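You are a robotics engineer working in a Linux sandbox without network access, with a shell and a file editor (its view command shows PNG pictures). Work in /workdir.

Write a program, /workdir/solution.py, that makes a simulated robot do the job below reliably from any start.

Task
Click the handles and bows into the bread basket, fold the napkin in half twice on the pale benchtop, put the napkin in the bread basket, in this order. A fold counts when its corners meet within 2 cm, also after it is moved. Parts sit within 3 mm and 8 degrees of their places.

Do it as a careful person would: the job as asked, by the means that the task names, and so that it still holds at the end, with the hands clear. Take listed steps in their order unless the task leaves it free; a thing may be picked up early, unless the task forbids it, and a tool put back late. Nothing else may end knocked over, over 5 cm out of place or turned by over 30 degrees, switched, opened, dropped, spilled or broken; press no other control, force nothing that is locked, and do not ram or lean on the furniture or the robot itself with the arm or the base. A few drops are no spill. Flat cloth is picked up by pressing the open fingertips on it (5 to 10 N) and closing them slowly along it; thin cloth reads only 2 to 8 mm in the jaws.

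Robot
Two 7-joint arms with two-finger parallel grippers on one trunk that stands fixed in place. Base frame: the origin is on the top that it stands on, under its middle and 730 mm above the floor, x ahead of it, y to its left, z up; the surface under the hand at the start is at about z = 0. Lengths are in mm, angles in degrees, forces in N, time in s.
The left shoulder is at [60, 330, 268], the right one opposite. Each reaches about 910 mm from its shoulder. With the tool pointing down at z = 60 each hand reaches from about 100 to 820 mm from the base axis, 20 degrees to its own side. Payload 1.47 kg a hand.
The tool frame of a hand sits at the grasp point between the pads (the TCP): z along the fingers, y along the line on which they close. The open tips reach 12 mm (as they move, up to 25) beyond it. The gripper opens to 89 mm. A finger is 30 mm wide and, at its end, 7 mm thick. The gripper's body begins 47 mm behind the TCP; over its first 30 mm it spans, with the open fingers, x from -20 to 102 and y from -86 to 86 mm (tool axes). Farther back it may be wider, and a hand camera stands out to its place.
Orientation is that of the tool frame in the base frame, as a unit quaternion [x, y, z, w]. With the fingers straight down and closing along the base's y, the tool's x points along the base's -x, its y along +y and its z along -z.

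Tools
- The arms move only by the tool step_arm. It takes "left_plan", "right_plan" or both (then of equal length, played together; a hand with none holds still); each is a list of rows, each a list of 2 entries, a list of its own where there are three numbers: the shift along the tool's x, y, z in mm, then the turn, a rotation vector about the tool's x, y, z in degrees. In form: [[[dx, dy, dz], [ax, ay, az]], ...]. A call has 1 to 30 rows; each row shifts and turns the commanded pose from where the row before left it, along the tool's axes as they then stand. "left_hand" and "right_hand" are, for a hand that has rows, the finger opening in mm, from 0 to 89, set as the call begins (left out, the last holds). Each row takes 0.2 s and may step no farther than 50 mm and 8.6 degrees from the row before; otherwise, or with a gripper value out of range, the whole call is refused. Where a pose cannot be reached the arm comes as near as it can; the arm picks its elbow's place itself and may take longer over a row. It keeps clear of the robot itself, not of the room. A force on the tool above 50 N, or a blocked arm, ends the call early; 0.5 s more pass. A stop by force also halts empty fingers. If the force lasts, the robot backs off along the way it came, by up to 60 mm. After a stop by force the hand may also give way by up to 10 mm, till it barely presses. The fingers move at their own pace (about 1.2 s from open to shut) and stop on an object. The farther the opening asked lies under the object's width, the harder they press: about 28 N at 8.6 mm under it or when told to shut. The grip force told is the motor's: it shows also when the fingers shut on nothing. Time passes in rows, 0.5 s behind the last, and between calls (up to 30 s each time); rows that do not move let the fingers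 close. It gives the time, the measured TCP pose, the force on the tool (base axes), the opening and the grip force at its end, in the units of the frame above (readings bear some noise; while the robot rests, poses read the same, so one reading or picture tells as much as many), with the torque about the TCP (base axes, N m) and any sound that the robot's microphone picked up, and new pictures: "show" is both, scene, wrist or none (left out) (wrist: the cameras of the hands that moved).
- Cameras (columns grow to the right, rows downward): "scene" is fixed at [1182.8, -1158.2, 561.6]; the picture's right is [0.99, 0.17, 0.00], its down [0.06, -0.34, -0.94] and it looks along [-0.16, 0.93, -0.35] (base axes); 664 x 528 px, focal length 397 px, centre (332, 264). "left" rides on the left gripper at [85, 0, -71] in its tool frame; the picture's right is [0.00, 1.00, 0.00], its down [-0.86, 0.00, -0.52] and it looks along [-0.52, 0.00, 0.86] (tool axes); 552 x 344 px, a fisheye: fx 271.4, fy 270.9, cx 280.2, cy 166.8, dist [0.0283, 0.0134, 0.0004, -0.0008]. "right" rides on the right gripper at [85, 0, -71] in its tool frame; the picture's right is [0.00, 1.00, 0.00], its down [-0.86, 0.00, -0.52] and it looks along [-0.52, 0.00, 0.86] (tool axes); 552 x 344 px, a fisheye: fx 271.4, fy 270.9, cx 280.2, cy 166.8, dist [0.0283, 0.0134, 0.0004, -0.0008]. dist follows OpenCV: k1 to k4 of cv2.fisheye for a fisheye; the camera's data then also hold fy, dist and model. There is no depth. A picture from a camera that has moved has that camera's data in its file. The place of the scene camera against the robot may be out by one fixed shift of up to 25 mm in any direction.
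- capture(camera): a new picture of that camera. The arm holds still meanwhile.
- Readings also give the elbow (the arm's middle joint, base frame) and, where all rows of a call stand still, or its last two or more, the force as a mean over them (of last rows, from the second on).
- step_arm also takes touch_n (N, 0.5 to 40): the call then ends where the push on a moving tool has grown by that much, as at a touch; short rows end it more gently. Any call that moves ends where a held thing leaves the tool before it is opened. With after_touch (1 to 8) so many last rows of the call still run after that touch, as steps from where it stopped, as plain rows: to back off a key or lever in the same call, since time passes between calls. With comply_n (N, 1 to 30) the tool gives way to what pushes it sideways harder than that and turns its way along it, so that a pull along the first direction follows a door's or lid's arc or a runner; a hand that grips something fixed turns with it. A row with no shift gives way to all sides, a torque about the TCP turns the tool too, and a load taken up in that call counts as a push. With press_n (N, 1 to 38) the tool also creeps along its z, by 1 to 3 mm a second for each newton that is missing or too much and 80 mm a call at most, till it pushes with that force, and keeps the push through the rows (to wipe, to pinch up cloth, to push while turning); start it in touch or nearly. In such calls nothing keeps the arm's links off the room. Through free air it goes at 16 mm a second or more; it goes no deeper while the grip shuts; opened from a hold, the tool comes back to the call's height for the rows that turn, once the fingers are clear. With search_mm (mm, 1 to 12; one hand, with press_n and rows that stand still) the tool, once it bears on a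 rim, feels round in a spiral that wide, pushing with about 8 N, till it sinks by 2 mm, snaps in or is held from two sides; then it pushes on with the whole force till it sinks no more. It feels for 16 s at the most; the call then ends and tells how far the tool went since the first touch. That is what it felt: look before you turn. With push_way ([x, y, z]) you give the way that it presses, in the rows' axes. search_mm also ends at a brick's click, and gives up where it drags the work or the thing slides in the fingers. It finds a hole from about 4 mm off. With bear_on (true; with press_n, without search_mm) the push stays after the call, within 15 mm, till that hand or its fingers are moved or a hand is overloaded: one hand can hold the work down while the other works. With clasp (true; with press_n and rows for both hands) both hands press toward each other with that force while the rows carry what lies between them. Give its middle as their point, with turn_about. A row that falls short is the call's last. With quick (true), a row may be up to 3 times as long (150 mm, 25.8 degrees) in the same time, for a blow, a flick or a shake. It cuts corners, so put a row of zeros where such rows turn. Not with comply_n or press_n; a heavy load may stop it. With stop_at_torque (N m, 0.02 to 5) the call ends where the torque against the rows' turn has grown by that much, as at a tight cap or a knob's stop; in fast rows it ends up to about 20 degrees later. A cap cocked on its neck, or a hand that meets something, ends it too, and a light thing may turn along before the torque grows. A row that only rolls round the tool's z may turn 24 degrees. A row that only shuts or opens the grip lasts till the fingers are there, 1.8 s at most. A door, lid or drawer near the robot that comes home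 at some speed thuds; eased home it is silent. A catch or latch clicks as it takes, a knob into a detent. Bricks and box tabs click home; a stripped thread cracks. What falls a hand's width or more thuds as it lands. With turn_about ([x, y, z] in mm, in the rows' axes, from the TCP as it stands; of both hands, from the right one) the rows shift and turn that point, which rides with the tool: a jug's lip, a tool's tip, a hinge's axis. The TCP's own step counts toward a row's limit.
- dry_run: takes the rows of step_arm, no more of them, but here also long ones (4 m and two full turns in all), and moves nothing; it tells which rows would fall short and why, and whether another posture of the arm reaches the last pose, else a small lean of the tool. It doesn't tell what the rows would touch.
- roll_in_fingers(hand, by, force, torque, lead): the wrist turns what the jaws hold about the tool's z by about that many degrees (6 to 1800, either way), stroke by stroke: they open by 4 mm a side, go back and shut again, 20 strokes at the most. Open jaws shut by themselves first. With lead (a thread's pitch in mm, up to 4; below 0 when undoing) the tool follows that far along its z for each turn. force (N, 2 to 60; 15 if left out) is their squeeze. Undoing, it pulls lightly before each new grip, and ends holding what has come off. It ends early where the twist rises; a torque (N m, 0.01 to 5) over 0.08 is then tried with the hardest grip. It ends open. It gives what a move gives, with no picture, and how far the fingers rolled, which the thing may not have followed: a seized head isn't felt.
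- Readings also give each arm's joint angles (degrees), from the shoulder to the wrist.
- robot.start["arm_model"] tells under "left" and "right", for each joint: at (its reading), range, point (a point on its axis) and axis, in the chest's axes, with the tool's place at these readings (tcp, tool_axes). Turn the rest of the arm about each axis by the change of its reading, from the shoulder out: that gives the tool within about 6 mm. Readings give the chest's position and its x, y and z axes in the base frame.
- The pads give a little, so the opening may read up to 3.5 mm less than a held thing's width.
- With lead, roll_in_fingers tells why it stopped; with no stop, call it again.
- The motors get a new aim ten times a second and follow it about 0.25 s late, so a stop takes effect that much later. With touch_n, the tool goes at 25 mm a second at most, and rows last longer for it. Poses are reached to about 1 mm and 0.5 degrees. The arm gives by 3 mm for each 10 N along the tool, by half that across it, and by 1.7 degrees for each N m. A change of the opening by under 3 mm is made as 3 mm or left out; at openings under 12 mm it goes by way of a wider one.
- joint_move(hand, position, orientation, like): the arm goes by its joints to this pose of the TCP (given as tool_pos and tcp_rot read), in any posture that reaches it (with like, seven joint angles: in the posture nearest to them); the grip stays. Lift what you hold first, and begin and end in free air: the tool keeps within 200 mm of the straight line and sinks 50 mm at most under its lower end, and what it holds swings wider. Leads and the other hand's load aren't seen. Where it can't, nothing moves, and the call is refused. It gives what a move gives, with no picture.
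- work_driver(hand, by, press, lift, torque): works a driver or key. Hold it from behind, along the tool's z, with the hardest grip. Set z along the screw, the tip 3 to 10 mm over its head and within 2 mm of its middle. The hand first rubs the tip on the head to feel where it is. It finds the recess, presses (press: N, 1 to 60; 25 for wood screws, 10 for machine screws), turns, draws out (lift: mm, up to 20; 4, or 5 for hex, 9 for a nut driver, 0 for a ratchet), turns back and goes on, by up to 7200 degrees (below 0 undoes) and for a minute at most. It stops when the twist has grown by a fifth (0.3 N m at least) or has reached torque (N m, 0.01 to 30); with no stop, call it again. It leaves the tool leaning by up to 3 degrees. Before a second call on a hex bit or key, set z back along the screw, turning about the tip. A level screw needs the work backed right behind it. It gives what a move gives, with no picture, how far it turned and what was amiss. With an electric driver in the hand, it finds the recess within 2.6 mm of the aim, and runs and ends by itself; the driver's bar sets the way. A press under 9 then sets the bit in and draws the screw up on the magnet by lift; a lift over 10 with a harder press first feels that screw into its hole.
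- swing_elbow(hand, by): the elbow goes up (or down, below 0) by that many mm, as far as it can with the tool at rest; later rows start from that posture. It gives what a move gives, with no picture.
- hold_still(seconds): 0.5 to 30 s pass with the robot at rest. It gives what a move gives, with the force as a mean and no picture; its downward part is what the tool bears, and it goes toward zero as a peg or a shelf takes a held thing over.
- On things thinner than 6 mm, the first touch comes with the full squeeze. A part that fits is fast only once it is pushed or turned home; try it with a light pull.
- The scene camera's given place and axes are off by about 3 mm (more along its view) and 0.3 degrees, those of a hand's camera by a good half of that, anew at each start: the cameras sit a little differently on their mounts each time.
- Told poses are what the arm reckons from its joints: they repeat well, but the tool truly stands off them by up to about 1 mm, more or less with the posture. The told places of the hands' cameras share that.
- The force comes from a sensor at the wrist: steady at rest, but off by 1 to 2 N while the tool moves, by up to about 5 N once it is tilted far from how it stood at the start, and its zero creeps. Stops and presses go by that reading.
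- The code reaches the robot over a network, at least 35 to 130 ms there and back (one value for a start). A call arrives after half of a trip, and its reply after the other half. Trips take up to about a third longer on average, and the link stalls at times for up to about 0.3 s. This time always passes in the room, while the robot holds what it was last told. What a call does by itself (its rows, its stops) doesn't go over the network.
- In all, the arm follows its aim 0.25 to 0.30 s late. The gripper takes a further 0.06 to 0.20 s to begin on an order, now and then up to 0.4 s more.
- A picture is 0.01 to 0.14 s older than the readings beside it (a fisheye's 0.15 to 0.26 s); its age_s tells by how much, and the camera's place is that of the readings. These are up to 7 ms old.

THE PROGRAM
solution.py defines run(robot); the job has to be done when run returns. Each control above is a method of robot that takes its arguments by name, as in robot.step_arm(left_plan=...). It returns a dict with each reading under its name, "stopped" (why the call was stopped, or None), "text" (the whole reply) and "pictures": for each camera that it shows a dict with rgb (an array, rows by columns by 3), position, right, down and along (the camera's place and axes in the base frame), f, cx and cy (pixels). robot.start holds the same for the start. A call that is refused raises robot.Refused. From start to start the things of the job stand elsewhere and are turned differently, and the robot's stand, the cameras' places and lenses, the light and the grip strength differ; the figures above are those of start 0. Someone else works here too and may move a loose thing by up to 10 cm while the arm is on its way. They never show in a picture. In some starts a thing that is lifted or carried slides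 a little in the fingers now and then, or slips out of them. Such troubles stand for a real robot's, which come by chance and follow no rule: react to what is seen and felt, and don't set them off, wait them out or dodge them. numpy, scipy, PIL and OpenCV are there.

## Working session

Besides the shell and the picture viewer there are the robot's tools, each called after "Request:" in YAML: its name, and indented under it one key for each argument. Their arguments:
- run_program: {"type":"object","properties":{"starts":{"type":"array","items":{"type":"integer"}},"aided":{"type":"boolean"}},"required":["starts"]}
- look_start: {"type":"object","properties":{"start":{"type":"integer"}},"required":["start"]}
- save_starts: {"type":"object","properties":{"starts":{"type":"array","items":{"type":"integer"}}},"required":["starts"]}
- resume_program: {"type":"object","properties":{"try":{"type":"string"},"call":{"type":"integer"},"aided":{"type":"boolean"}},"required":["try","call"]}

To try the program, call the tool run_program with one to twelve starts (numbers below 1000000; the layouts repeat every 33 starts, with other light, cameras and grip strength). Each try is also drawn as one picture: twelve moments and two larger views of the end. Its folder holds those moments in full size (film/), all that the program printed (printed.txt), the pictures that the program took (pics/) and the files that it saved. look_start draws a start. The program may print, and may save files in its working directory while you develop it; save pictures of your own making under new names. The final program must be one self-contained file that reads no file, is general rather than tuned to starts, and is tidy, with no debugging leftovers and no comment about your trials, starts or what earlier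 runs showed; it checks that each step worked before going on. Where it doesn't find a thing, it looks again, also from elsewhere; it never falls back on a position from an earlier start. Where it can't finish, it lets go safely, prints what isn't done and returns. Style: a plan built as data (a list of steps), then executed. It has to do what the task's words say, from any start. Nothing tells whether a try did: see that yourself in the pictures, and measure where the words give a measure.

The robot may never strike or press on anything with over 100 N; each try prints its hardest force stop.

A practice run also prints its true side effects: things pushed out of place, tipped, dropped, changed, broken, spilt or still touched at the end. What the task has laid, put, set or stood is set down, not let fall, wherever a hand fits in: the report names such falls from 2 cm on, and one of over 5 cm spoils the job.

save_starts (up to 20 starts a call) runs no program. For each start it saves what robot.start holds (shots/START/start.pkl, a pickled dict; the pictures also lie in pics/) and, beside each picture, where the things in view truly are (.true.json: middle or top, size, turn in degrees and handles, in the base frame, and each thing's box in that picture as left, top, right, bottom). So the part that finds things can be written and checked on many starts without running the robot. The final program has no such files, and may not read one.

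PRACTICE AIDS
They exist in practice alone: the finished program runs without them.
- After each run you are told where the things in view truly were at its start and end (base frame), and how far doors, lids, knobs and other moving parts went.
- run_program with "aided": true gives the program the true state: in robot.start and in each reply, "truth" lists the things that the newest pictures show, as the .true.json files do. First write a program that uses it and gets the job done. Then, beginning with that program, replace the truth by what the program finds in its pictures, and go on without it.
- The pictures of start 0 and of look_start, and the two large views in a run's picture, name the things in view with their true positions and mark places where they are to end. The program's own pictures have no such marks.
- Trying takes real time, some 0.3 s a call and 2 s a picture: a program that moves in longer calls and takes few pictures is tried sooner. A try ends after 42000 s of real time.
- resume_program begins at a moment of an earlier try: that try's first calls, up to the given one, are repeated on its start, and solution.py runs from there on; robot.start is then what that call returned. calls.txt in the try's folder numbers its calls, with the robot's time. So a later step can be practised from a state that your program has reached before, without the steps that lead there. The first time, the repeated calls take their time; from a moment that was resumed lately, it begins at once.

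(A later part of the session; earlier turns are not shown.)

```bash
cd /workdir && ls && wc -l src/*.py && cat src/m_napkin.py
```

```text
__pycache__
cam.py
dev
last.sh
lp.sh
mk.sh
mont.py
pics
pio.py
runs
sh.sh
shots
solution.py
src
start0
sum.sh
tab.py
v
x2.sh
x3.sh
    14 src/a_head.py
   113 src/b_geom.py
   393 src/c_arm.py
   102 src/d_view.py
   163 src/e_napsee.py
    86 src/f_things.py
   137 src/g_bow.py
   222 src/h_scene.py
   418 src/k_parts.py
   415 src/m_napkin.py
    48 src/x_steps.py
  2111 total
# ---------------------------------------------------------------- handling the napkin

NARROW_PINCH = 32         # takes the top layer
WIDE_PINCH = 58           # takes all layers
PLEAT = 1.3, 13           # what the jaws read on a pleat, at least and at most
INSET = 16                # of a pinch at a corner: from one hem ...
LIP = 25                  # ... and from the hem that its ridge runs along
HEM_SPAN = 280            # between two hands that hold the ends of a hem
LONGEST_SPAN = 350
# Ways of the hands, as depths from the bench's edge and heights. Drawn over the edge, a hem can't tuck under.
LAYING_OUT = [(130, 300), (70, 380), (-25, 350), (-25, 230), (90, 195), (240, 115), (287, 50)]
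FOLDING = [(90, 200), (-25, 195), (-25, 132), (45, 118), (155, 48), (180, 36)]
# Ways along a line, as distances, heights and shares of the hands' lean.
FOLDING_AGAIN = [(-110, 195, 0), (-110, 175, 0), (-60, 150, 0), (0, 110, 0.3), (70, 52, 0.8), (100, 38, 1)]
OVER_THE_RIM = [(-160, 215, 0), (-160, 150, 0), (-90, 135, 0), (-10, 105, 0), (35, 55, 0), (52, 40, 0)]


class OutOfReach(Setback):
    """No way was found to begin a move, and nothing has been touched."""


class Pinch(NamedTuple):
    p: np.ndarray
    ridge: float          # heading of the pleat; it forms best along the weave
    width: float = NARROW_PINCH

    def poses(self):
        return [Pose(at_height(self.p, tip_depth(self.width)), pointing(self.ridge + flip)) for flip in (0, 180)]


class Hold(NamedTuple):
    """How the napkin hangs between both hands."""
    facings: dict         # of the hands' cameras, from the bench's length
    span: float


def tilted(pose, vector):
    """The pose turned about the shut fingertips."""
    tip = pose.to_base([0, 0, tip_depth(0)])
    return Pose(tip + turn(vector) @ (pose.p - tip), turn(vector) @ pose.R)


def drawn_along(line, grip, stops, lean=0):
    """The poses, at some stops along the x axis of a frame, of a hand that has a pose in that frame."""
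    return [line.carrying(tilted(grip.shifted([x, 0, 0]).lifted_to(z), [0, lean * share, 0])) for x, z, share in stops]


class NapkinWork:
    """Spreads the napkin, folds it twice and lays it in the basket."""

    def __init__(self, scene):
        self.scene, self.rig = scene, scene.rig
        self.left, self.right = self.rig.arms
        self.cloth = self.hem = None
        self.nose = 0             # the heading in which its last fold lies

    def look(self, distance=420, shifts=in_a_row(-100, 0, 100)):
        """Finds the napkin as it lies now, with a hand that doesn't hold it; gives the views."""
        free = [arm for arm in self.rig.arms if not arm.stays]
        for place in self.scene.places(self.scene.napkin_at):
            with contextlib.suppress(Setback):
                for farther in (0, 40, 90):
                    views = self.rig.look(place, distance + farther, shifts, free)
                    self.cloth = Cloth(views, level(place, self.scene.yaw))
                    self.scene.napkin_at = place = at_height(self.cloth.middle, 0)
                    if self.cloth.whole or len(free) == 1:
                        break
                return views
            if len(free) == 1:
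                break
        raise Setback("the napkin is nowhere to be seen")

    # ---- pinching

    def gather(self, grips, width, to=0):
        """Presses the open fingertips on the cloth, draws them together and eases off."""
        rig = self.rig
        rig.play({arm: [STILL] for arm in grips}, opening=width)
        rig.glide_all({arm: [pose.lifted_to(tip_depth(width) - 8)] for arm, pose in grips.items()}, stride=5, touch_n=4)
        rig.play({arm: [STILL] * 4 for arm in grips}, press_n=7)
        rig.play({arm: [STILL] * 2 for arm in grips}, opening=to, press_n=7)
        rig.glide_all({arm: [pose.lifted_to(arm.pose.p[2] + 9)] for arm, pose in grips.items()})

    def pinch(self, arm, pose, width):
        for wider in (0, 8, 16):
            self.rig.reach(arm, pose.shifted(35 * UP), opening=width + wider)
            self.gather({arm: pose}, width + wider)
            if PLEAT[0] <= arm.opening < PLEAT[1]:
                return
            self.let_go([arm], width, rise=20)
        raise Setback("the fingers did not get hold of the napkin")

    def pinch_both_layers(self, grips):
        """A pleat that is first gathered loosely takes the lower layer up with it."""
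        self.gather(grips, 40, to=14)
        self.gather(grips, 44)

    def carry(self, paths, stride=22, **options):
        stopped = self.rig.glide_all(paths, stride=stride, **options)
        if min(arm.opening for arm in paths) < EMPTY:
            raise Setback("the napkin has left the fingers")
        if stopped and "touch_n" not in options:
            raise Setback(f"the napkin could not be carried: {stopped}")

    def let_go(self, arms, opening=34, rise=70):
        for _ in range(3):
            self.rig.play({arm: [STILL] * 2 for arm in arms}, opening=opening)
            if min(arm.opening for arm in arms) > opening - 6:
                break
            self.rig.glide_all({arm: [arm.pose.shifted(8 * UP)] for arm in arms})
        self.rig.glide_all({arm: [arm.pose.shifted(-rise * arm.pose.R[:, 2])] for arm in arms}, stride=20)
        for arm in arms:
            arm.stays = False

    def holding(self):
        return [arm for arm in self.rig.arms if EMPTY < arm.opening < 15]

    def put_down(self):
        """Lays whatever hangs from the fingers on the bench and lets go."""
        area = self.scene.area
        self.left.stays = self.right.stays = False
        holding = self.holding()
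        middle = np.mean([arm.pose.p for arm in holding or self.rig.arms], 0)
        if holding and (middle[2] > 140 or area.to_own(middle)[1] < 20):
            self.scene.napkin_at = area.to_base([0, 160, 0])
            shift = at_height(area.to_base([0, 240, 0]) - middle, 0) @ np.outer(area.R[:, 1], area.R[:, 1])
            self.rig.glide_all({arm: [arm.pose.lifted_to(max(middle[2], 240)), arm.pose.shifted(shift / 2).lifted_to(220),
                                      arm.pose.shifted(shift).lifted_to(60)] for arm in self.rig.arms if not arm.parked}, stride=22)
        if holding:
            self.let_go(holding)

    def fits(self, poses, opening):
        return all(room(pose, opening, self.rig.boxes) > 5 for pose in poses)

    # ---- with one hand

    def take_single(self, pinches, route):
        """Takes the napkin at the handiest of some pinches, given with their costs; route yields ways on, with theirs."""
        def ways(pinch):
            for arm, pose in itertools.product(self.rig.arms, pinch.poses()):
                if self.fits([pose], pinch.width) and np.isfinite(arm.strain(pose)):
                    yield from cheapest((cost + arm.strain(pose.lifted_to(LOW_TRAVEL_Z), pose, *onward), (arm, pinch, pose, onward))
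                                        for cost, onward in route(arm, pose) if self.fits(between(pose, *onward), 30))[:1]

        for _, (arm, pinch, pose, onward) in best_first(pinches, ways):
            if self.rig.try_travel(arm, pose, *onward):
                self.pinch(arm, pose, pinch.width)
                return arm, onward
        raise OutOfReach("no hand can take the napkin where it lies")

    def draw_out(self, ends):
        """Draws the napkin by its nearest end to where both hands get at it; gives the hand that holds it."""
        area = self.scene.area

        def route(arm, pose):
            for (cost, aside), twist in itertools.product(enumerate((125, 70)), (0, 45, -45)):
                end = Pose(area.to_base([aside * arm.side, 50, 50]), turn([0, 0, twist]) @ pose.R)
                yield 2 * cost + abs(twist) / 45, [pose.lifted_to(65), end]

        arm, onward = self.take_single([(area.to_own(end.p)[1] / 25, end.pinch(self.cloth.middle)) for end in ends], route)
        self.carry({arm: onward})
        self.scene.napkin_at = onward[1].p + 150 * unit(onward[0].p - onward[1].p)
        return arm

    # ---- with both hands

    def track(self, arm, facing, span, stops):
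        """A hand's poses through some depths and heights over the work area, leant to and fro as eases the arm."""
        area, poses = self.scene.area, []
        for depth, z in stops:
            pose = area.carrying(Pose(np.array([arm.side * span / 2, depth, z]), pointing(facing)))
            leant = {lean: tilted(pose, lean * area.R[:, 0]) for lean in (range(-45, 46, 15) if z > 40 else [0])}
            pose = next(best_first([(2 + (lean / 28) ** 2, lean) for lean in leant],
                                   lambda lean: [(min(arm.strain(leant[lean]), 1e3) - 2, leant[lean])]))[1]
            while not self.fits([pose], 36):
                pose = pose.shifted(8 * UP)
            poses.append(pose)
        return poses

    def abreast(self, hold, stops):
        return {arm: self.track(arm, hold.facings[arm], hold.span, stops) for arm in self.rig.arms}

    def ways_abreast(self, grips, stops, wrings):
        """Yields the costs, paths and holds with which both hands can go from some grips through some stops."""
        arms = self.rig.arms
        left, right = (grips[arm][0].p for arm in arms)
        twist, span, middle = wrap(self.scene.yaw - heading(left - right)), apart(left, right), (left + right) / 2
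        centre, halfway = at_height((middle + self.scene.area.to_base([0, stops[0][0], 0])) / 2, 0), turn([0, 0, twist / 2])

        def ways(option):
            arm, pose, wring = option
            facing = 90 * round(wrap(heading(-pose.R[:, 0]) + twist - self.scene.yaw) / 90) + wring
            path = [pose, pose.lifted_to(LOW_TRAVEL_Z), Pose(centre + halfway @ at_height(pose.p - middle, 200), halfway @ pose.R),
                    *self.track(arm, facing, span, stops[:1]), *self.track(arm, facing, max(span, 260), stops[1:])]
            return [(arm.strain(*path), (abs(wring) / 20, path, facing))]

        options = [[(abs(wring) / 20, (arm, pose, wring)) for pose in grips[arm] for wring in wrings
                    if self.fits([pose], NARROW_PINCH) and np.isfinite(arm.strain(pose))] for arm in arms]
        if abs(twist) < 135 and all(options):
            for pair in itertools.product(*(itertools.islice(best_first(some, ways), 2) for some in options)):
                costs, paths, facings = zip(*(found for _, found in pair))
                yield sum(costs) + self.rig.strain(dict(zip(arms, paths))), dict(zip(arms, paths)), Hold(dict(zip(arms, facings)), span)

    def take_pair(self, choices, stops, wrings=(0,)):
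        """Takes the napkin with both hands and lifts it. Each choice gives a cost and the pinches of the hands that are free."""
        rig = self.rig

        def ways(pinches):
            self.left.stays = self.right.stays = False
            grips = {arm: pinches[arm].poses() if arm in pinches else [arm.pose] for arm in rig.arms}
            return [(cost, (paths, hold, pinches)) for cost, paths, hold in self.ways_abreast(grips, stops, wrings) if cost < 30]

        for _, (paths, hold, pinches) in itertools.islice(best_first(choices, ways), 6):
            self.left.stays, self.right.stays = self.left not in pinches, self.right not in pinches
            order = sorted(pinches, key=lambda arm: arm.parked)
            for arm in order:
                grip = paths[arm][0]
                if not any(rig.try_travel(arm, grip.shifted(aside * arm.side * way(self.scene.yaw)).lifted_to(110), grip,
                                          onward=paths[arm]) for aside in (0, 70, 140)):
                    break
                self.pinch(arm, grip, pinches[arm].width)
                arm.stays = True
            else:
                self.left.stays = self.right.stays = False
                self.carry({arm: path[1:4] for arm, path in paths.items()}, stride=20)
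                return hold
            if arm is not order[0]:
                raise Setback("the second hand does not get at the napkin")
        raise OutOfReach("the two hands do not get at the napkin")

    def hang(self, choices):
        """Hangs the napkin taut between both hands and draws it onto the bench."""
        hold = self.take_pair(choices, LAYING_OUT, wrings=(0, 90, -90))
        self.carry(self.abreast(hold._replace(span=LONGEST_SPAN), LAYING_OUT[:1]), stride=5, touch_n=4)
        self.carry(self.abreast(hold._replace(span=apart(self.left.pose.p, self.right.pose.p) - 6), LAYING_OUT[1:]))
        self.scene.napkin_at = self.scene.area.to_base([0, 170, 0])

    # ---- steps

    def spread(self):
        """Hangs the napkin from corner after corner, till its front half lies flat.

        Whatever it hangs from, a corner comes to lie free at the far end. One hand keeps its hold while the other takes that."""
        self.scene.forget_heap()
        keeper, spent = None, []
        for _ in range(10):
            corners = agreeing(self.look(), self.cloth.plan.frame)
            hems = list(straight_hems(self.cloth, corners))
            if keeper and hems:
                self.put_down()
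                keeper = None
            self.hem = next((hem for hem in hems if lies_flat(self.cloth, hem, self.scene.yaw)), None)
            if self.hem:
                return
            ends = loose_ends(self.cloth, corners, self.scene.area)
            try:
                if keeper:
                    self.hang([(cost, {self.rig.other(keeper): pinch}) for cost, pinch in next_pinches(ends, keeper.pose.p, spent)])
                else:
                    self.hang([(cost, dict(zip(self.rig.arms, pair))) for cost, pair in pinch_pairs(ends, hems)])
                older = keeper or max(self.rig.arms, key=lambda arm: arm.opening)
                keeper, spent = self.rig.other(older), [older.pose.p]
                self.let_go([older], 45)
            except OutOfReach:
                self.put_down()
                keeper, spent = None if keeper else self.draw_out(ends), []
            if keeper:
                keeper.stays = True

    def check_spread(self):
        if not self.hem:
            raise Setback("the napkin would not open out")

    def fold_once(self):
        """Lifts the napkin by the ends of its centre line, so that the halves fall together, and lays it on its side."""
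        ends = [self.cloth.centre_line_end(*corners) for corners in (self.hem, self.hem[::-1])]
        pinches = [Pinch(p, heading(ends[0] - ends[1])) for p in ends]
        hold = self.take_pair([(0, dict(zip(self.rig.arms, pinches)))], FOLDING)
        self.lay(self.abreast(hold, FOLDING), 3)
        self.scene.napkin_at = self.scene.area.to_base([0, 115, 0])

    def ways_across(self, middle, span):
        """Yields the ways in which both hands can lift the strip by a line across it and lay it down lengthwise."""
        def ways(option):
            sense, line, lean = option
            paths = {}
            for arm in self.rig.arms:
                grip = Pose(np.array([0, sense * arm.side * span / 2, tip_depth(40)]), pointing(-90 * sense * arm.side))
                pose, back = middle.carrying(grip), round(line.R[:, 0] @ middle.R[:, 0])
                paths[arm] = [pose.shifted(100 * arm.side * middle.R[:, 0] + 20 * pose.R[:, 0]).lifted_to(LOW_TRAVEL_Z),
                              pose.lifted_to(85), pose, pose.lifted_to(195),
                              *drawn_along(line, level([0, 0, 0], 90 - 90 * back).carrying(grip), FOLDING_AGAIN, lean)]
            return [(self.rig.strain(paths), (paths, line))] if all(self.fits(path, 36) for path in paths.values()) else []

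        options = [(abs(twist) / 20 + norm(shift) / 50 + (40 - lean) / 10,
                    (sense, middle.carrying(level(shift, twist + back)), lean))
                   for sense, back, twist, lean in itertools.product((1, -1), (0, 180), (0, 25, -25), (40, 20, 0))
                   for shift in ([0, 0, 0], [45, 0, 0], [-45, 0, 0])]
        return best_first(options, ways)

    def fold_again(self):
        """The same across the middle of the strip."""
        rig = self.rig
        strip, size = self.cloth.rectangle(self.scene.yaw)
        hems, crease = (self.cloth.halfway(strip.to_base([0, side * (size[1] / 2 - 25), 0]), heading(strip.R[:, 0])) for side in (-1, 1))
        middle = level(at_height((hems + crease) / 2, 0), heading(crease - hems) - 90)
        for _, (paths, line) in itertools.islice(self.ways_across(middle, size[1] - 23), 4):
            first, second = sorted(paths, key=lambda arm: middle.to_own(paths[arm][2].p)[1])
            if rig.try_travel(first, paths[first][0], onward=paths[first]):
                rig.reach(first, paths[first][0])
                rig.swing_to(second, *paths[second])
                if rig.can_glide(paths):
                    break
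        else:
            raise OutOfReach("the two hands do not get at the strip")
        rig.glide_all({arm: [path[1], path[2].lifted_to(45)] for arm, path in paths.items()}, opening=40)
        self.pinch_both_layers({arm: path[2] for arm, path in paths.items()})
        self.lay({arm: path[3:] for arm, path in paths.items()}, 3)
        rig.glide_all({arm: [arm.pose.shifted(70 * arm.side * middle.R[:, 0]).lifted_to(LOW_TRAVEL_Z)] for arm in paths})
        self.scene.napkin_at, self.nose = line.to_base([40, 0, 0]), heading(line.R[:, 0])

    def put_in_basket(self):
        """Takes the folded napkin by its last fold and draws it into the basket over the front rim."""
        square, size = self.cloth.rectangle(self.nose)
        line = self.scene.basket.carrying(level([0, 0, 0], 90))
        pinch = Pinch(square.to_base([size[0] / 2 - 27, 0, 0]), heading(square.R[:, 1]), WIDE_PINCH)

        def route(arm, pose):
            grip = Pose(np.zeros(3), square.R.T @ pose.R)
            yield 0, [pose.lifted_to(190), *drawn_along(line, grip.shifted(-15 * grip.R[:, 0]), OVER_THE_RIM)]

        arm, onward = self.take_single([(0, pinch)], route)
        self.lay({arm: onward}, 3)
        self.scene.napkin_at = line.p

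    def lay(self, paths, pause):
        """Carries the hanging napkin along some paths, lets it come to rest after some of their poses, and lets go."""
        self.carry({arm: path[:pause] for arm, path in paths.items()}, stride=15)
        self.rig.play({arm: [STILL] * 3 for arm in paths})
        self.carry({arm: path[pause:] for arm, path in paths.items()}, stride=15)
        self.let_go(list(paths))

    def check_shape(self, length, width, yaw):
        """Makes sure that the napkin lies as a full rectangle of this size."""
        self.look(330, in_a_row(-60, 60))
        _, size = self.cloth.rectangle(yaw)
        if np.abs(size - 6 - [length, width]).max() > 15 or self.cloth.area < 0.9 * size.prod():
            raise Setback(f"the napkin measures {size.round()} and is not folded square")

    def check_in_basket(self):
        self.check_shape(NAPKIN / 2, NAPKIN / 2, heading(self.scene.basket.R[:, 0]))
        if self.scene.basket_gap(self.cloth.outline).max() > -10:
            raise Setback("the napkin is not well inside the basket")


# ---------------------------------------------------------------- choosing where to take the napkin

class End(NamedTuple):
    """A corner of the napkin, or a tip of its outline that may hide one."""
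    p: np.ndarray
    doubt: float
    corner: Corner = None
    tip_pinch: Pinch = None

    def pinch(self, toward):
        """At a corner, the pinch has its ridge along the hem that leads toward a place."""
        if self.corner is None:
            return self.tip_pinch
        side = 1 if wrap(heading(toward - self.p) - self.corner.inward) > 0 else -1
        along, inward = self.corner.inward + 45 * side, self.corner.inward - 45 * side
        return Pinch(self.p + INSET * way(along) + LIP * way(inward), along)


def loose_ends(cloth, corners, area):
    ends = [End(corner.p, 100 * max(0, 0.975 - corner.score), corner) for corner in corners[:4]]
    ends += [End(p, 9, None, cloth.pinch_near(p)) for p in cloth.tips() if all(apart(p, end.p) > 50 for end in ends)]
    return [end for end in ends if area.to_own(end.pinch(cloth.middle).p)[1] > 15]


def pinch_pairs(ends, hems):
    """Yields pairs of pinches with their costs: best at neighbouring corners with a straight hem between them."""
    corners = [end for end in ends if end.corner]
    for a, b in itertools.permutations(corners if len(corners) > 1 else ends, 2):
        straight = any(a.corner is one and b.corner is other or a.corner is other and b.corner is one for one, other in hems)
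        neighbours = a.corner and b.corner and a.corner.parity != b.corner.parity
        if apart(a.p, b.p) > 150:
            yield a.doubt + b.doubt + (0 if straight else 5 if neighbours else 10), (a.pinch(b.p), b.pinch(a.p))


def next_pinches(ends, held, spent):
    """Yields pinches with their costs: best a hem's length from the hand that holds on, and far from where the other let go."""
    for end in ends:
        far = min(apart(end.p, p) for p in [held] + spent)
        if far > 80 and apart(end.p, held) > 160:
            yield end.doubt + max(0, HEM_SPAN - far) / 15, end.pinch(held)


def straight_hems(cloth, corners):
    """The left and the right corner, as seen from the bulk of the cloth, of each hem that lies straight."""
    for left, right in itertools.permutations(corners, 2):
        along = heading(left.p - right.p)
        if (left.parity != right.parity and abs(apart(left.p, right.p) - NAPKIN) < 20 and min(left.score, right.score) > 0.93
                and max(abs(wrap(left.inward - along - 135)), abs(wrap(right.inward - along - 45))) < 20
                and apart(np.linspace(left.p, right.p, 20)[:, None], cloth.outline).min(1).max() < 25):
            yield left, right


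def lies_flat(cloth, hem, yaw):
    """Whether a hem runs along a heading, with a good half of the napkin flat and whole behind it."""
    left, right = (corner.p for corner in hem)
    frame, half = level((left + right) / 2, heading(left - right)), apart(left, right) / 2
    rim = frame.to_base([(side * half, depth, 0) for side in (1, -1) for depth in range(0, 220, 20)] + [(x, 0, 0) for x in range(-120, 121, 40)])
    return (abs(wrap(heading(left - right) - yaw)) < 25 and cloth.area > 0.8 * NAPKIN ** 2
            and apart(rim[:, None], cloth.outline).min(1).max() < 18)
```

```bash
cd /workdir && cat src/a_head.py src/b_geom.py src/c_arm.py
```

```text
"""Clicks the handles and bows into the bread basket, folds the napkin twice and lays it in.

Lengths are in mm, angles in degrees, forces in N; places are in the robot's base frame.
"""
import contextlib
import functools
import itertools
from typing import Callable, NamedTuple

import cv2
import numpy as np
from scipy import cluster, ndimage, optimize
from scipy.spatial.transform import Rotation

# ---------------------------------------------------------------- geometry

UP = np.array([0.0, 0.0, 1.0])


class Setback(Exception):
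    """A try at a step went wrong; the step may be tried again."""


def unit(v):
    v = np.asarray(v, float)
    return v / (np.linalg.norm(v, axis=-1, keepdims=True) + 1e-12)


def norm(v):
    return np.linalg.norm(v, axis=-1)


def way(yaw):
    """The level unit vector of a heading."""
    return np.array([np.cos(np.radians(yaw)), np.sin(np.radians(yaw)), 0.0])


def heading(v):
    return float(np.degrees(np.arctan2(v[1], v[0])))


def wrap(angle, period=360.0):
    return (angle + period / 2) % period - period / 2


def at_height(p, z):
    return np.array([p[0], p[1], z], float)


def apart(a, b):
    """The level distance between points."""
    return norm(np.asarray(a)[..., :2] - np.asarray(b)[..., :2])


def turn(vector):
    """The matrix of a rotation vector in degrees."""
    return cv2.Rodrigues(np.radians(np.asarray(vector, float)))[0]


def turn_of(matrix):
    return Rotation.from_matrix(matrix).as_rotvec(degrees=True)


def bending(one, other):
    """The least turn that takes one direction to another."""
    return Rotation.align_vectors([other], [one])[0].as_matrix()


def pointing(yaw, lean=0.0):
    """Tool axes with the fingers down, the camera looking toward yaw and the tips leaning that way."""
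    return turn([0, 0, yaw]) @ turn([0, 180 - lean, 0])


class Pose(NamedTuple):
    p: np.ndarray
    R: np.ndarray

    def shifted(self, by):
        return Pose(self.p + by, self.R)

    def lifted_to(self, z):
        return Pose(at_height(self.p, z), self.R)

    def to_base(self, points):
        return self.p + np.asarray(points, float) @ self.R.T

    def to_own(self, points):
        return (np.asarray(points, float) - self.p) @ self.R

    def carrying(self, other):
        """The pose, in the base frame, of what has the pose other in this frame."""
        return Pose(self.to_base(other.p), self.R @ other.R)

    def inverse(self):
        return Pose(-self.p @ self.R, self.R.T)


def level(p, yaw):
    return Pose(np.asarray(p, float), turn([0, 0, yaw]))


def turned(pose, vector):
    """The pose turned about its own axes."""
    return Pose(pose.p, pose.R @ turn(vector))


def tilt(vector):
    """The angle between a unit vector and the upright."""
    return float(np.degrees(np.arccos(np.clip(vector[2], -1, 1))))


def cheapest(options):
    """Options, given with their costs, in the order of these; without those of endless cost."""
    return sorted((option for option in options if np.isfinite(option[0])), key=lambda option: option[0])


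def best_first(rough, refine):
    """Yields what refine makes of rough options, with the costs, cheapest first, refining no more than is needed."""
    rough, ready = cheapest(rough), []
    while rough or ready:
        if rough and (not ready or rough[0][0] + 2 < ready[0][0]):
            cost, option = rough.pop(0)
            ready = cheapest(ready + [(cost + more, refined) for more, refined in refine(option)])
        else:
            yield ready.pop(0)


# ---------------------------------------------------------------- arms

STILL = [[0, 0, 0], [0, 0, 0]]
WIDE = 89                 # the full opening
EMPTY = 0.6               # jaws that read less hold nothing
WRIST = 247               # from the TCP back to the wrist's last bend
TRAVEL_Z = 190            # height of the TCP above which nothing on the bench is in the way
LOW_TRAVEL_Z = 150        # the same where the arm can't get that high
BENCH_DEPTH = 800
WALL_GAP = 90             # what joints keep from the wall behind the bench
CLUTTER = 560, 360        # the depth from which, and the height up to which, they keep off what stands along that wall
SIGHT = 18                # how far the middle of a hand's clear view leans from the fingers' way
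PARK_YAW = {"left": -15, "right": 200}      # from the bench's length
POST = np.array([[0, 0, 30, 55], [0, 0, 100, 55]] + [[-0.27 * z, 0, 100 + z, 45] for z in range(75, 500, 75)])
HAND = np.array([[0, 0, -110, 42], [0, 45, -65, 25], [0, -45, -65, 25], [78, 0, -80, 38], [0, 0, 0, 25]])


def between(*poses):
    """The poses with others put in between, so that no step is long."""
    steps = [poses[0]]
    for a, b in zip(poses, poses[1:]):
        spin = turn_of(a.R.T @ b.R)
        count = int(max(norm(b.p - a.p) / 130, norm(spin) / 50)) + 1
        steps += [Pose(a.p + (b.p - a.p) * i / count, a.R @ turn(spin * i / count)) for i in range(1, count)] + [b]
    return steps


def gap(balls, others):
    """The least room between two sets of balls, given as rows of x, y, z and radius."""
    return (norm(balls[:, None, :3] - others[:, :3]) - balls[:, None, 3] - others[:, 3]).min()


def cylinder(radius, *heights):
    return np.array([radius * way(angle) + z * UP for angle in range(0, 360, 30) for z in heights])


def in_a_row(*shifts):
    return [(shift, 0) for shift in shifts]


def tip_depth(opening):
    """How far the fingertips reach beyond the TCP."""
    return float(np.interp(opening, [0, 15, 30, 45, 55, 70, 89], [24.6, 25.4, 25, 23.7, 22.1, 18.9, 12.6]))


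@functools.cache
def hand_points(opening):
    """Points on the hand's outside in the tool frame, from the fingertips back to the wrist."""
    half, tip = opening / 2, tip_depth(opening)
    edge = [(15, half, tip), (15, half + 7.5, tip), (15, half + 7.5, tip - 8), (15, half + 8, tip - 16), (15, half + 9, tip - 26),
            (15, half + 12, tip - 37), (15, half + 19, tip - 46), (15, half + 28, tip - 58),
            (20, 56 + opening / 3, -47), (20, 25, -47), (20, 56 + opening / 3, -80)]
    fingers = [(x * a, y * b, z) for x, y, z in edge for a in (-1, -0.5, 0, 0.5, 1) for b in (-1, 1)]
    camera = [(x, y, z) for x in (45, 60, 75, 90, 102) for y in (-22, 0, 22) for z in (-47, -90)]
    return np.vstack([fingers, camera, cylinder(42, -100, -125, -150, -175, -200)])


class Box(NamedTuple):
    pose: Pose
    half: tuple

    def distance(self, points):
        beyond = np.abs(self.pose.to_own(points)) - self.half
        return norm(np.maximum(beyond, 0)) + np.minimum(beyond.max(-1), 0)


def room(pose, opening, boxes):
    """How far the hand keeps from some boxes."""
    points = pose.to_base(hand_points(opening))
    return min((box.distance(points).min() for box in boxes if apart(box.pose.p, pose.p) < 400), default=np.inf)


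class Arm:
    """The readings and the kinematics of one arm."""

    def __init__(self, rig, name, model, chest):
        self.rig, self.name, self.side = rig, name, 1 if name == "left" else -1
        self.parked = self.stays = False      # stays: it holds something where it is while the other arm works
        self.hang = 0                         # how far what it holds reaches below the fingertips
        self.mount = level([0, 0, 0], 0)      # where its camera truly sits, in the camera's told frame
        self.rest, self.limits = np.radians(model["at"]), np.radians(model["range"])
        self.points, self.axes = chest.to_base(model["point"]), unit(model["axis"]) @ chest.R.T
        self.tool = chest.carrying(Pose(model["tcp"], Rotation.from_matrix(np.transpose(model["tool_axes"])).as_matrix()))
        self.base, self.sense = at_height(self.points[0], 0), np.sign(self.axes[0, 2])

    def read(self, what):
        return self.rig.reply[f"{self.name}_{what}"]

    @property
    def pose(self):
        return Pose(np.array(self.read("tool_pos")), Rotation.from_quat(self.read("tcp_rot")).as_matrix())

    @property
    def opening(self):
        return self.read("opening")

    @property
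    def joints(self):
        return np.radians(self.read("joint angles"))

    @property
    def force(self):
        return np.array(self.rig.reply.get(f"{self.name}_mean force") or self.read("ft_force"))

    def chain(self, q):
        """The tool's pose and the joints' points and axes at these joint angles (radians)."""
        R, t, points, axes = np.eye(3), np.zeros(3), np.empty((7, 3)), np.empty((7, 3))
        for i, vector in enumerate(self.axes * (q - self.rest)[:, None]):
            points[i], axes[i] = R @ self.points[i] + t, R @ self.axes[i]
            R = R @ cv2.Rodrigues(vector)[0]
            t = points[i] - R @ self.points[i]
        return Pose(t, R).carrying(self.tool), points, axes

    def balls(self, q):
        """Balls that stand for the arm, from its foot to its hand."""
        tool, points, _ = self.chain(q)
        shoulder, elbow, wrist = points[1], points[3], points[4]
        centres = [self.base + 40 * UP, self.base + 150 * UP, shoulder, (shoulder + elbow) / 2, elbow,
                   (2 * elbow + wrist) / 3, (elbow + 2 * wrist) / 3, wrist, points[6], *tool.to_base(HAND[:, :3])]
        return np.c_[centres, [78, 78, 100, 125, 110, 55, 55, 55, 55, *HAND[:, 3]]]

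    def solve(self, pose, q):
        """The joint angles that lead from q to a pose; None where it is out of reach that way."""
        low, high = self.limits[:, 0] + 0.1, self.limits[:, 1] - 0.1
        low[3] = 0.72
        for _ in range(20):
            tool, points, axes = self.chain(q)
            error = np.r_[pose.p - tool.p, 200 * cv2.Rodrigues(pose.R @ tool.R.T)[0].ravel()]
            if np.abs(error).max() < 1:
                return q
            ease = np.array([1, 1, 0.3, 1, 1, 1, 1])
            for _ in range(2):
                J = np.vstack([np.cross(axes, tool.p - points).T, 200 * axes.T]) * ease
                step = ease * (J.T @ np.linalg.solve(J @ J.T + 100 * np.eye(6), error))
                ease = ease * ~((q <= low) & (step < 0) | (q >= high) & (step > 0))
            q = np.clip(q + step / max(1, np.abs(step).max() / 0.6), low, high)
        return None

    def seeds(self, pose):
        """Rough postures for a pose, elbow up: the wrist as usual and, close by, turned over."""
        wrist = pose.p - WRIST * pose.R[:, 2] - self.base
        roll = heading(wrist) - heading(pose.R[:, 1]) - 90
        yield np.radians([self.sense * heading(wrist), 5, 0, 105, 0, 65, self.sense * wrap(roll)])
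        for side in (1, -1) if norm(wrist[:2]) < 300 else ():
            yield np.radians([self.sense * heading(wrist), -20, 0, 150, 160 * side, -50,
                              self.sense * wrap(roll + 180) + 15 * side])

    def posture(self, *poses):
        """The strain of going through these poses in the easiest posture, and the joint angles at each."""
        best = np.inf, None
        for q in self.seeds(poses[0]):
            path, stops, least = [], [], 50
            for pose in between(*poses):
                q = self.solve(pose, q)
                least = min(least, -np.inf if q is None else self.rig.leeway(self, q))
                if least < 0:
                    break
                path.append(q)
                stops += [q] * any(pose is given for given in poses)
            else:
                _, lift, swivel, elbow, twist, wrist, roll = np.degrees(path).T
                strain = ((np.minimum(0, lift + 45) / 15) ** 2 + (swivel / 50) ** 2 + ((elbow - 100) / 52) ** 4 + (twist / 100) ** 2
                          + (np.maximum(0, 35 - abs(wrist)) / 15) ** 2 + (roll / 135) ** 4).max() + ((50 - least) / 13) ** 2
                if strain < best[0]:
                    best = strain, stops
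        return best

    def strain(self, *poses):
        return self.posture(*poses)[0]

    def above(self, *poses):
        """The pose in free air from which the hand comes down to these poses."""
        overs = [poses[0].lifted_to(max(poses[0].p[2], z)) for z in (TRAVEL_Z + self.hang, TRAVEL_Z, LOW_TRAVEL_Z)]
        return next((over for over in overs if np.isfinite(self.strain(over, *poses))), overs[-1])

    def easiest(self, p, yaw):
        """The pose at a place with the tips leant outward or inward as far as eases the arm."""
        across = np.cross(unit(at_height(p, 0) - self.base), UP)
        poses = {lean: Pose(p, turn(lean * across) @ pointing(yaw)) for lean in (0, 14, 28, 42, -14, -28)}
        return poses[min(poses, key=lambda lean: self.strain(poses[lean]) + (lean / 25) ** 2)]


class Rig:
    """Moves the two arms and keeps the newest readings."""

    def __init__(self, robot):
        self.robot, self.reply, self.bench = robot, robot.start, None
        self.boxes, self.snapped = [], False      # what stands on the bench; whether a click has been heard
        self.looks, self.vain_looks = [], []      # the targets and headings of this try's looks, and of those of failed tries
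        self.losses = []                          # the places under the hands when things left them, the latest first
        chest = Pose(np.array(robot.start["chest position"]), np.transpose(robot.start["chest axes"]))
        self.arms = [Arm(self, name, robot.start["arm_model"][name], chest) for name in ("left", "right")]

    def other(self, arm):
        return self.arms[1 - self.arms.index(arm)]

    def call(self, control, **args):
        try:
            self.reply = getattr(self.robot, control)(**args)
        except self.robot.Refused as refusal:
            raise Setback(f"{control} was refused: {refusal}") from None
        self.snapped |= "heard: snap" in self.reply["text"]
        if "left the tool" in str(self.reply["stopped"]):
            self.losses[:0] = [at_height(arm.pose.p, 0) for arm in self.arms if not arm.parked]
        return self.reply

    def leeway(self, arm, q):
        """How far a posture keeps from the other arm's foot; below zero also where it would touch anything else."""
        balls = arm.balls(q)
        _, depth, z = self.bench.to_own(balls[4:, :3]).T
        if depth.max() > BENCH_DEPTH - WALL_GAP or ((depth > CLUTTER[0]) & (z < CLUTTER[1])).any():
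            return -1
        low = balls[4:9][balls[4:9, 2] - balls[4:9, 3] < 110]
        if len(low) and min([(low[:, 2] - low[:, 3]).min()] + [(box.distance(low[:, :3]) - low[:, 3]).min() for box in self.boxes]) < 15:
            return -1
        other = self.other(arm)
        if other.stays and gap(balls[2:], other.balls(other.joints)[2:]) < 10:
            return -1
        if gap(balls[4:], POST) < 0 or gap(balls[7:], balls[:3]) < -10:
            return -1
        return gap(balls[4:], balls[:3] + np.r_[other.base - arm.base, 0])

    def strain(self, paths):
        """The strain of taking one arm or both along their poses, in step."""
        total, shapes = 0, []
        for arm, poses in paths.items():
            strain, stops = arm.posture(*poses)
            if stops is None:
                return np.inf
            total += strain
            shapes.append([arm.balls(q) for q in stops])
        least = min(map(gap, *shapes)) if len(shapes) == 2 else np.inf
        return total + (max(0, 25 - least) / 15) ** 2 if least > -5 else np.inf

    def rows(self, paths, stride, swing):
        """The rows that take each arm along its poses, all arms in step."""
        plans = {arm: [] for arm in paths}
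        now = {arm: arm.pose for arm in paths}
        for goals in zip(*paths.values()):
            legs = {arm: (goal.p - now[arm].p, turn_of(now[arm].R.T @ goal.R)) for arm, goal in zip(paths, goals)}
            count = max(int(max(norm(shift) / stride, norm(spin) / swing)) + 1 for shift, spin in legs.values())
            for (arm, (shift, spin)), goal in zip(legs.items(), goals):
                for i in range(count):
                    own = shift @ now[arm].R @ turn(spin * i / count)
                    plans[arm].append([(own / count).tolist(), (spin / count).tolist()])
                now[arm] = goal
        return plans

    def play(self, plans, opening=None, **options):
        """Runs rows; tells why they were stopped, if they were."""
        for first in range(0, max(map(len, plans.values())), 30):
            args = {f"{arm.name}_plan": rows[first:first + 30] for arm, rows in plans.items()}
            if opening is not None:
                args.update({f"{arm.name}_hand": float(opening) for arm in plans})
            for arm in plans:
                arm.parked = False
            if self.call("step_arm", **args, **options)["stopped"]:
                break
        return self.reply["stopped"]

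    def glide_all(self, paths, stride=35, swing=8, **options):
        plans = self.rows(paths, stride, swing)
        return self.play({arm: rows + [STILL] for arm, rows in plans.items()}, **options)

    def glide(self, arm, *poses, **options):
        return self.glide_all({arm: poses}, **options)

    def reach(self, arm, *poses, **options):
        """Glides through free air and makes sure that the tool arrives."""
        stopped = self.glide(arm, *poses, **options)
        if not stopped and norm(arm.pose.p - poses[-1].p) > 1.2:
            stopped = self.glide(arm, poses[-1])
        if stopped or norm(arm.pose.p - poses[-1].p) > 5:
            raise Setback(f"the {arm.name} hand did not get to its place: {stopped or 'out of reach'}")

    def wait(self, arm, rows=1, **options):
        return self.play({arm: [STILL] * rows}, **options)

    def can_glide(self, paths):
        plans = self.rows(paths, 4000, 360)
        text = self.robot.dry_run(**{f"{arm.name}_plan": rows for arm, rows in plans.items()})["text"]
        return "fall short" not in text

    def rise(self, arm):
        """Takes the hand straight up, clear of all that stands on the bench."""
        if arm.pose.p[2] < LOW_TRAVEL_Z - 5:
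            self.glide(arm, arm.above(arm.pose))

    def swing_to(self, arm, pose, *onward):
        """Goes by the joints to a pose in free air, in a posture that suits the onward poses too."""
        stops = arm.posture(pose, *onward)[1]
        if stops is None:
            raise Setback(f"the {arm.name} hand can't reach {pose.p.round()}")
        self.rise(arm)
        arm.parked = False
        if arm.opening > EMPTY and arm.read("gripper_force") > 5:
            self.swing_in(arm, stops[0])
        for _ in range(8):
            if self.swing(arm, pose, stops[0]) or not any(self.swing(arm, arm.chain(q)[0], q) for q in self.stopovers(arm, stops[0])):
                break
        if norm(arm.pose.p - pose.p) > 10:
            raise Setback(f"the {arm.name} arm finds no way to {pose.p.round()}")

    def swing(self, arm, pose, q):
        """One move by the joints; tells whether the way was free and the robot took it on."""
        other = self.other(arm)
        if min(gap(arm.balls(step)[2:], other.balls(other.joints)[2:]) for step in np.linspace(arm.joints, q, 12)[1:]) < -10:
            return False
        try:
            self.call("joint_move", hand=arm.name, position=pose.p.tolist(),
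                      orientation=Rotation.from_matrix(pose.R).as_quat().tolist(), like=np.degrees(q).tolist())
        except Setback:
            return False
        if self.reply["stopped"]:
            raise Setback(f"the {arm.name} arm was held up: {self.reply['stopped']}")
        return True

    def swing_in(self, arm, goal):
        """Goes part of the way to a goal inside the arc that leads there, so that nothing is carried along the bench's edge."""
        q = min(np.linspace(arm.joints, goal, 9)[2:-2], key=lambda q: self.bench.to_own(arm.chain(q)[0].p)[1])
        tool = arm.chain(q)[0]
        for short in np.array([220, 180, 140]) - self.bench.to_own(tool.p)[1]:
            pose = tool.shifted(short * self.bench.R[:, 1])
            stop = arm.solve(pose, q) if short > 40 and apart(tool.p, arm.pose.p) > 60 else None
            if stop is not None and self.leeway(arm, stop) > 20 and self.swing(arm, pose, stop):
                return

    def stopovers(self, arm, goal):
        """Yields postures, safe to go to, in which some of the joints have turned toward a goal."""
        other = self.other(arm)
        for joints, share in itertools.product(([5], [4, 6], [0, 1, 2, 3], range(7)), (1, 0.5)):
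            change = share * (goal - arm.joints) * np.isin(range(7), joints)
            if np.abs(change).max() > 0.2 and all(
                    self.leeway(arm, q) > 0 and arm.chain(q)[0].p[2] > LOW_TRAVEL_Z - 10
                    and gap(arm.balls(q)[2:], other.balls(other.joints)[2:]) > 0 for q in arm.joints + np.linspace(0, change, 9)[1:]):
                yield arm.joints + change

    def park(self, arm):
        """Swings the arm out along the bench, away from the work."""
        if not arm.parked and not arm.stays:
            yaw = heading(self.bench.R[:, 0]) + PARK_YAW[arm.name]
            self.swing_to(arm, Pose(arm.base + 590 * way(yaw) + 280 * UP, pointing(yaw + 180)))
            arm.parked = True

    def travel(self, arm, *poses):
        """Brings the hand over the first of some poses, at a height where it touches nothing."""
        self.park(self.other(arm))
        self.swing_to(arm, arm.above(*poses), *poses)

    def try_travel(self, arm, *poses, onward=()):
        """Travels, if the arm can and then also gets through the poses; tells whether it did."""
        try:
            self.park(self.other(arm))
            stays, self.other(arm).stays = self.other(arm).stays, False
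            try:
                self.swing_to(arm, arm.above(*poses), *poses, *onward)
            finally:
                self.other(arm).stays = stays
        except Setback:
            return False
        return self.can_glide({arm: poses})

    def begin_try(self, again):
        """After a setback, things are looked at from other sides than before."""
        self.looks, self.vain_looks = [], (self.vain_looks + self.looks) * again

    def see(self, arm):
        return View(self.robot.capture(camera=arm.name)["pictures"][arm.name], arm.opening, arm.mount)

    def look(self, target, distance, shifts=((0, 0),), arms=None, yaws=range(0, 360, 30)):
        """Views of a target from the easiest pose, with the camera shifted sideways and ahead by each of some amounts."""
        options = []
        for arm, yaw, slant in itertools.product(arms or self.arms, yaws, (0, 15, 30, 45)):
            R = pointing(yaw, slant - SIGHT)
            eye = target + distance * (np.cos(np.radians(slant)) * UP - np.sin(np.radians(slant)) * way(yaw))
            poses = [Pose(eye - R @ CAMERA.p + aside * R[:, 1] + ahead * way(yaw), R) for aside, ahead in shifts]
            if min(room(pose, 0, self.boxes) for pose in poses) < 20:
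                continue
            moving = 0.3 * (arm.parked and not self.other(arm).parked) + norm(turn_of(arm.pose.R.T @ R)) / 600
            stale = sum(apart(p, target) < 40 and abs(wrap(yaw - tried)) < 50 for p, tried in self.vain_looks)
            options.append((arm.strain(*poses) + (slant / 22) ** 2 + moving + 3 * stale, arm, yaw, poses))
        for _, arm, yaw, poses in cheapest(options)[:6]:
            with contextlib.suppress(Setback):
                self.travel(arm, *poses)
                self.looks.append((target, yaw))
                views = []
                for pose in poses:
                    self.reach(arm, pose, opening=0)
                    views.append(self.see(arm))
                return views
        raise Setback(f"no hand can look at {target.round()}")
```

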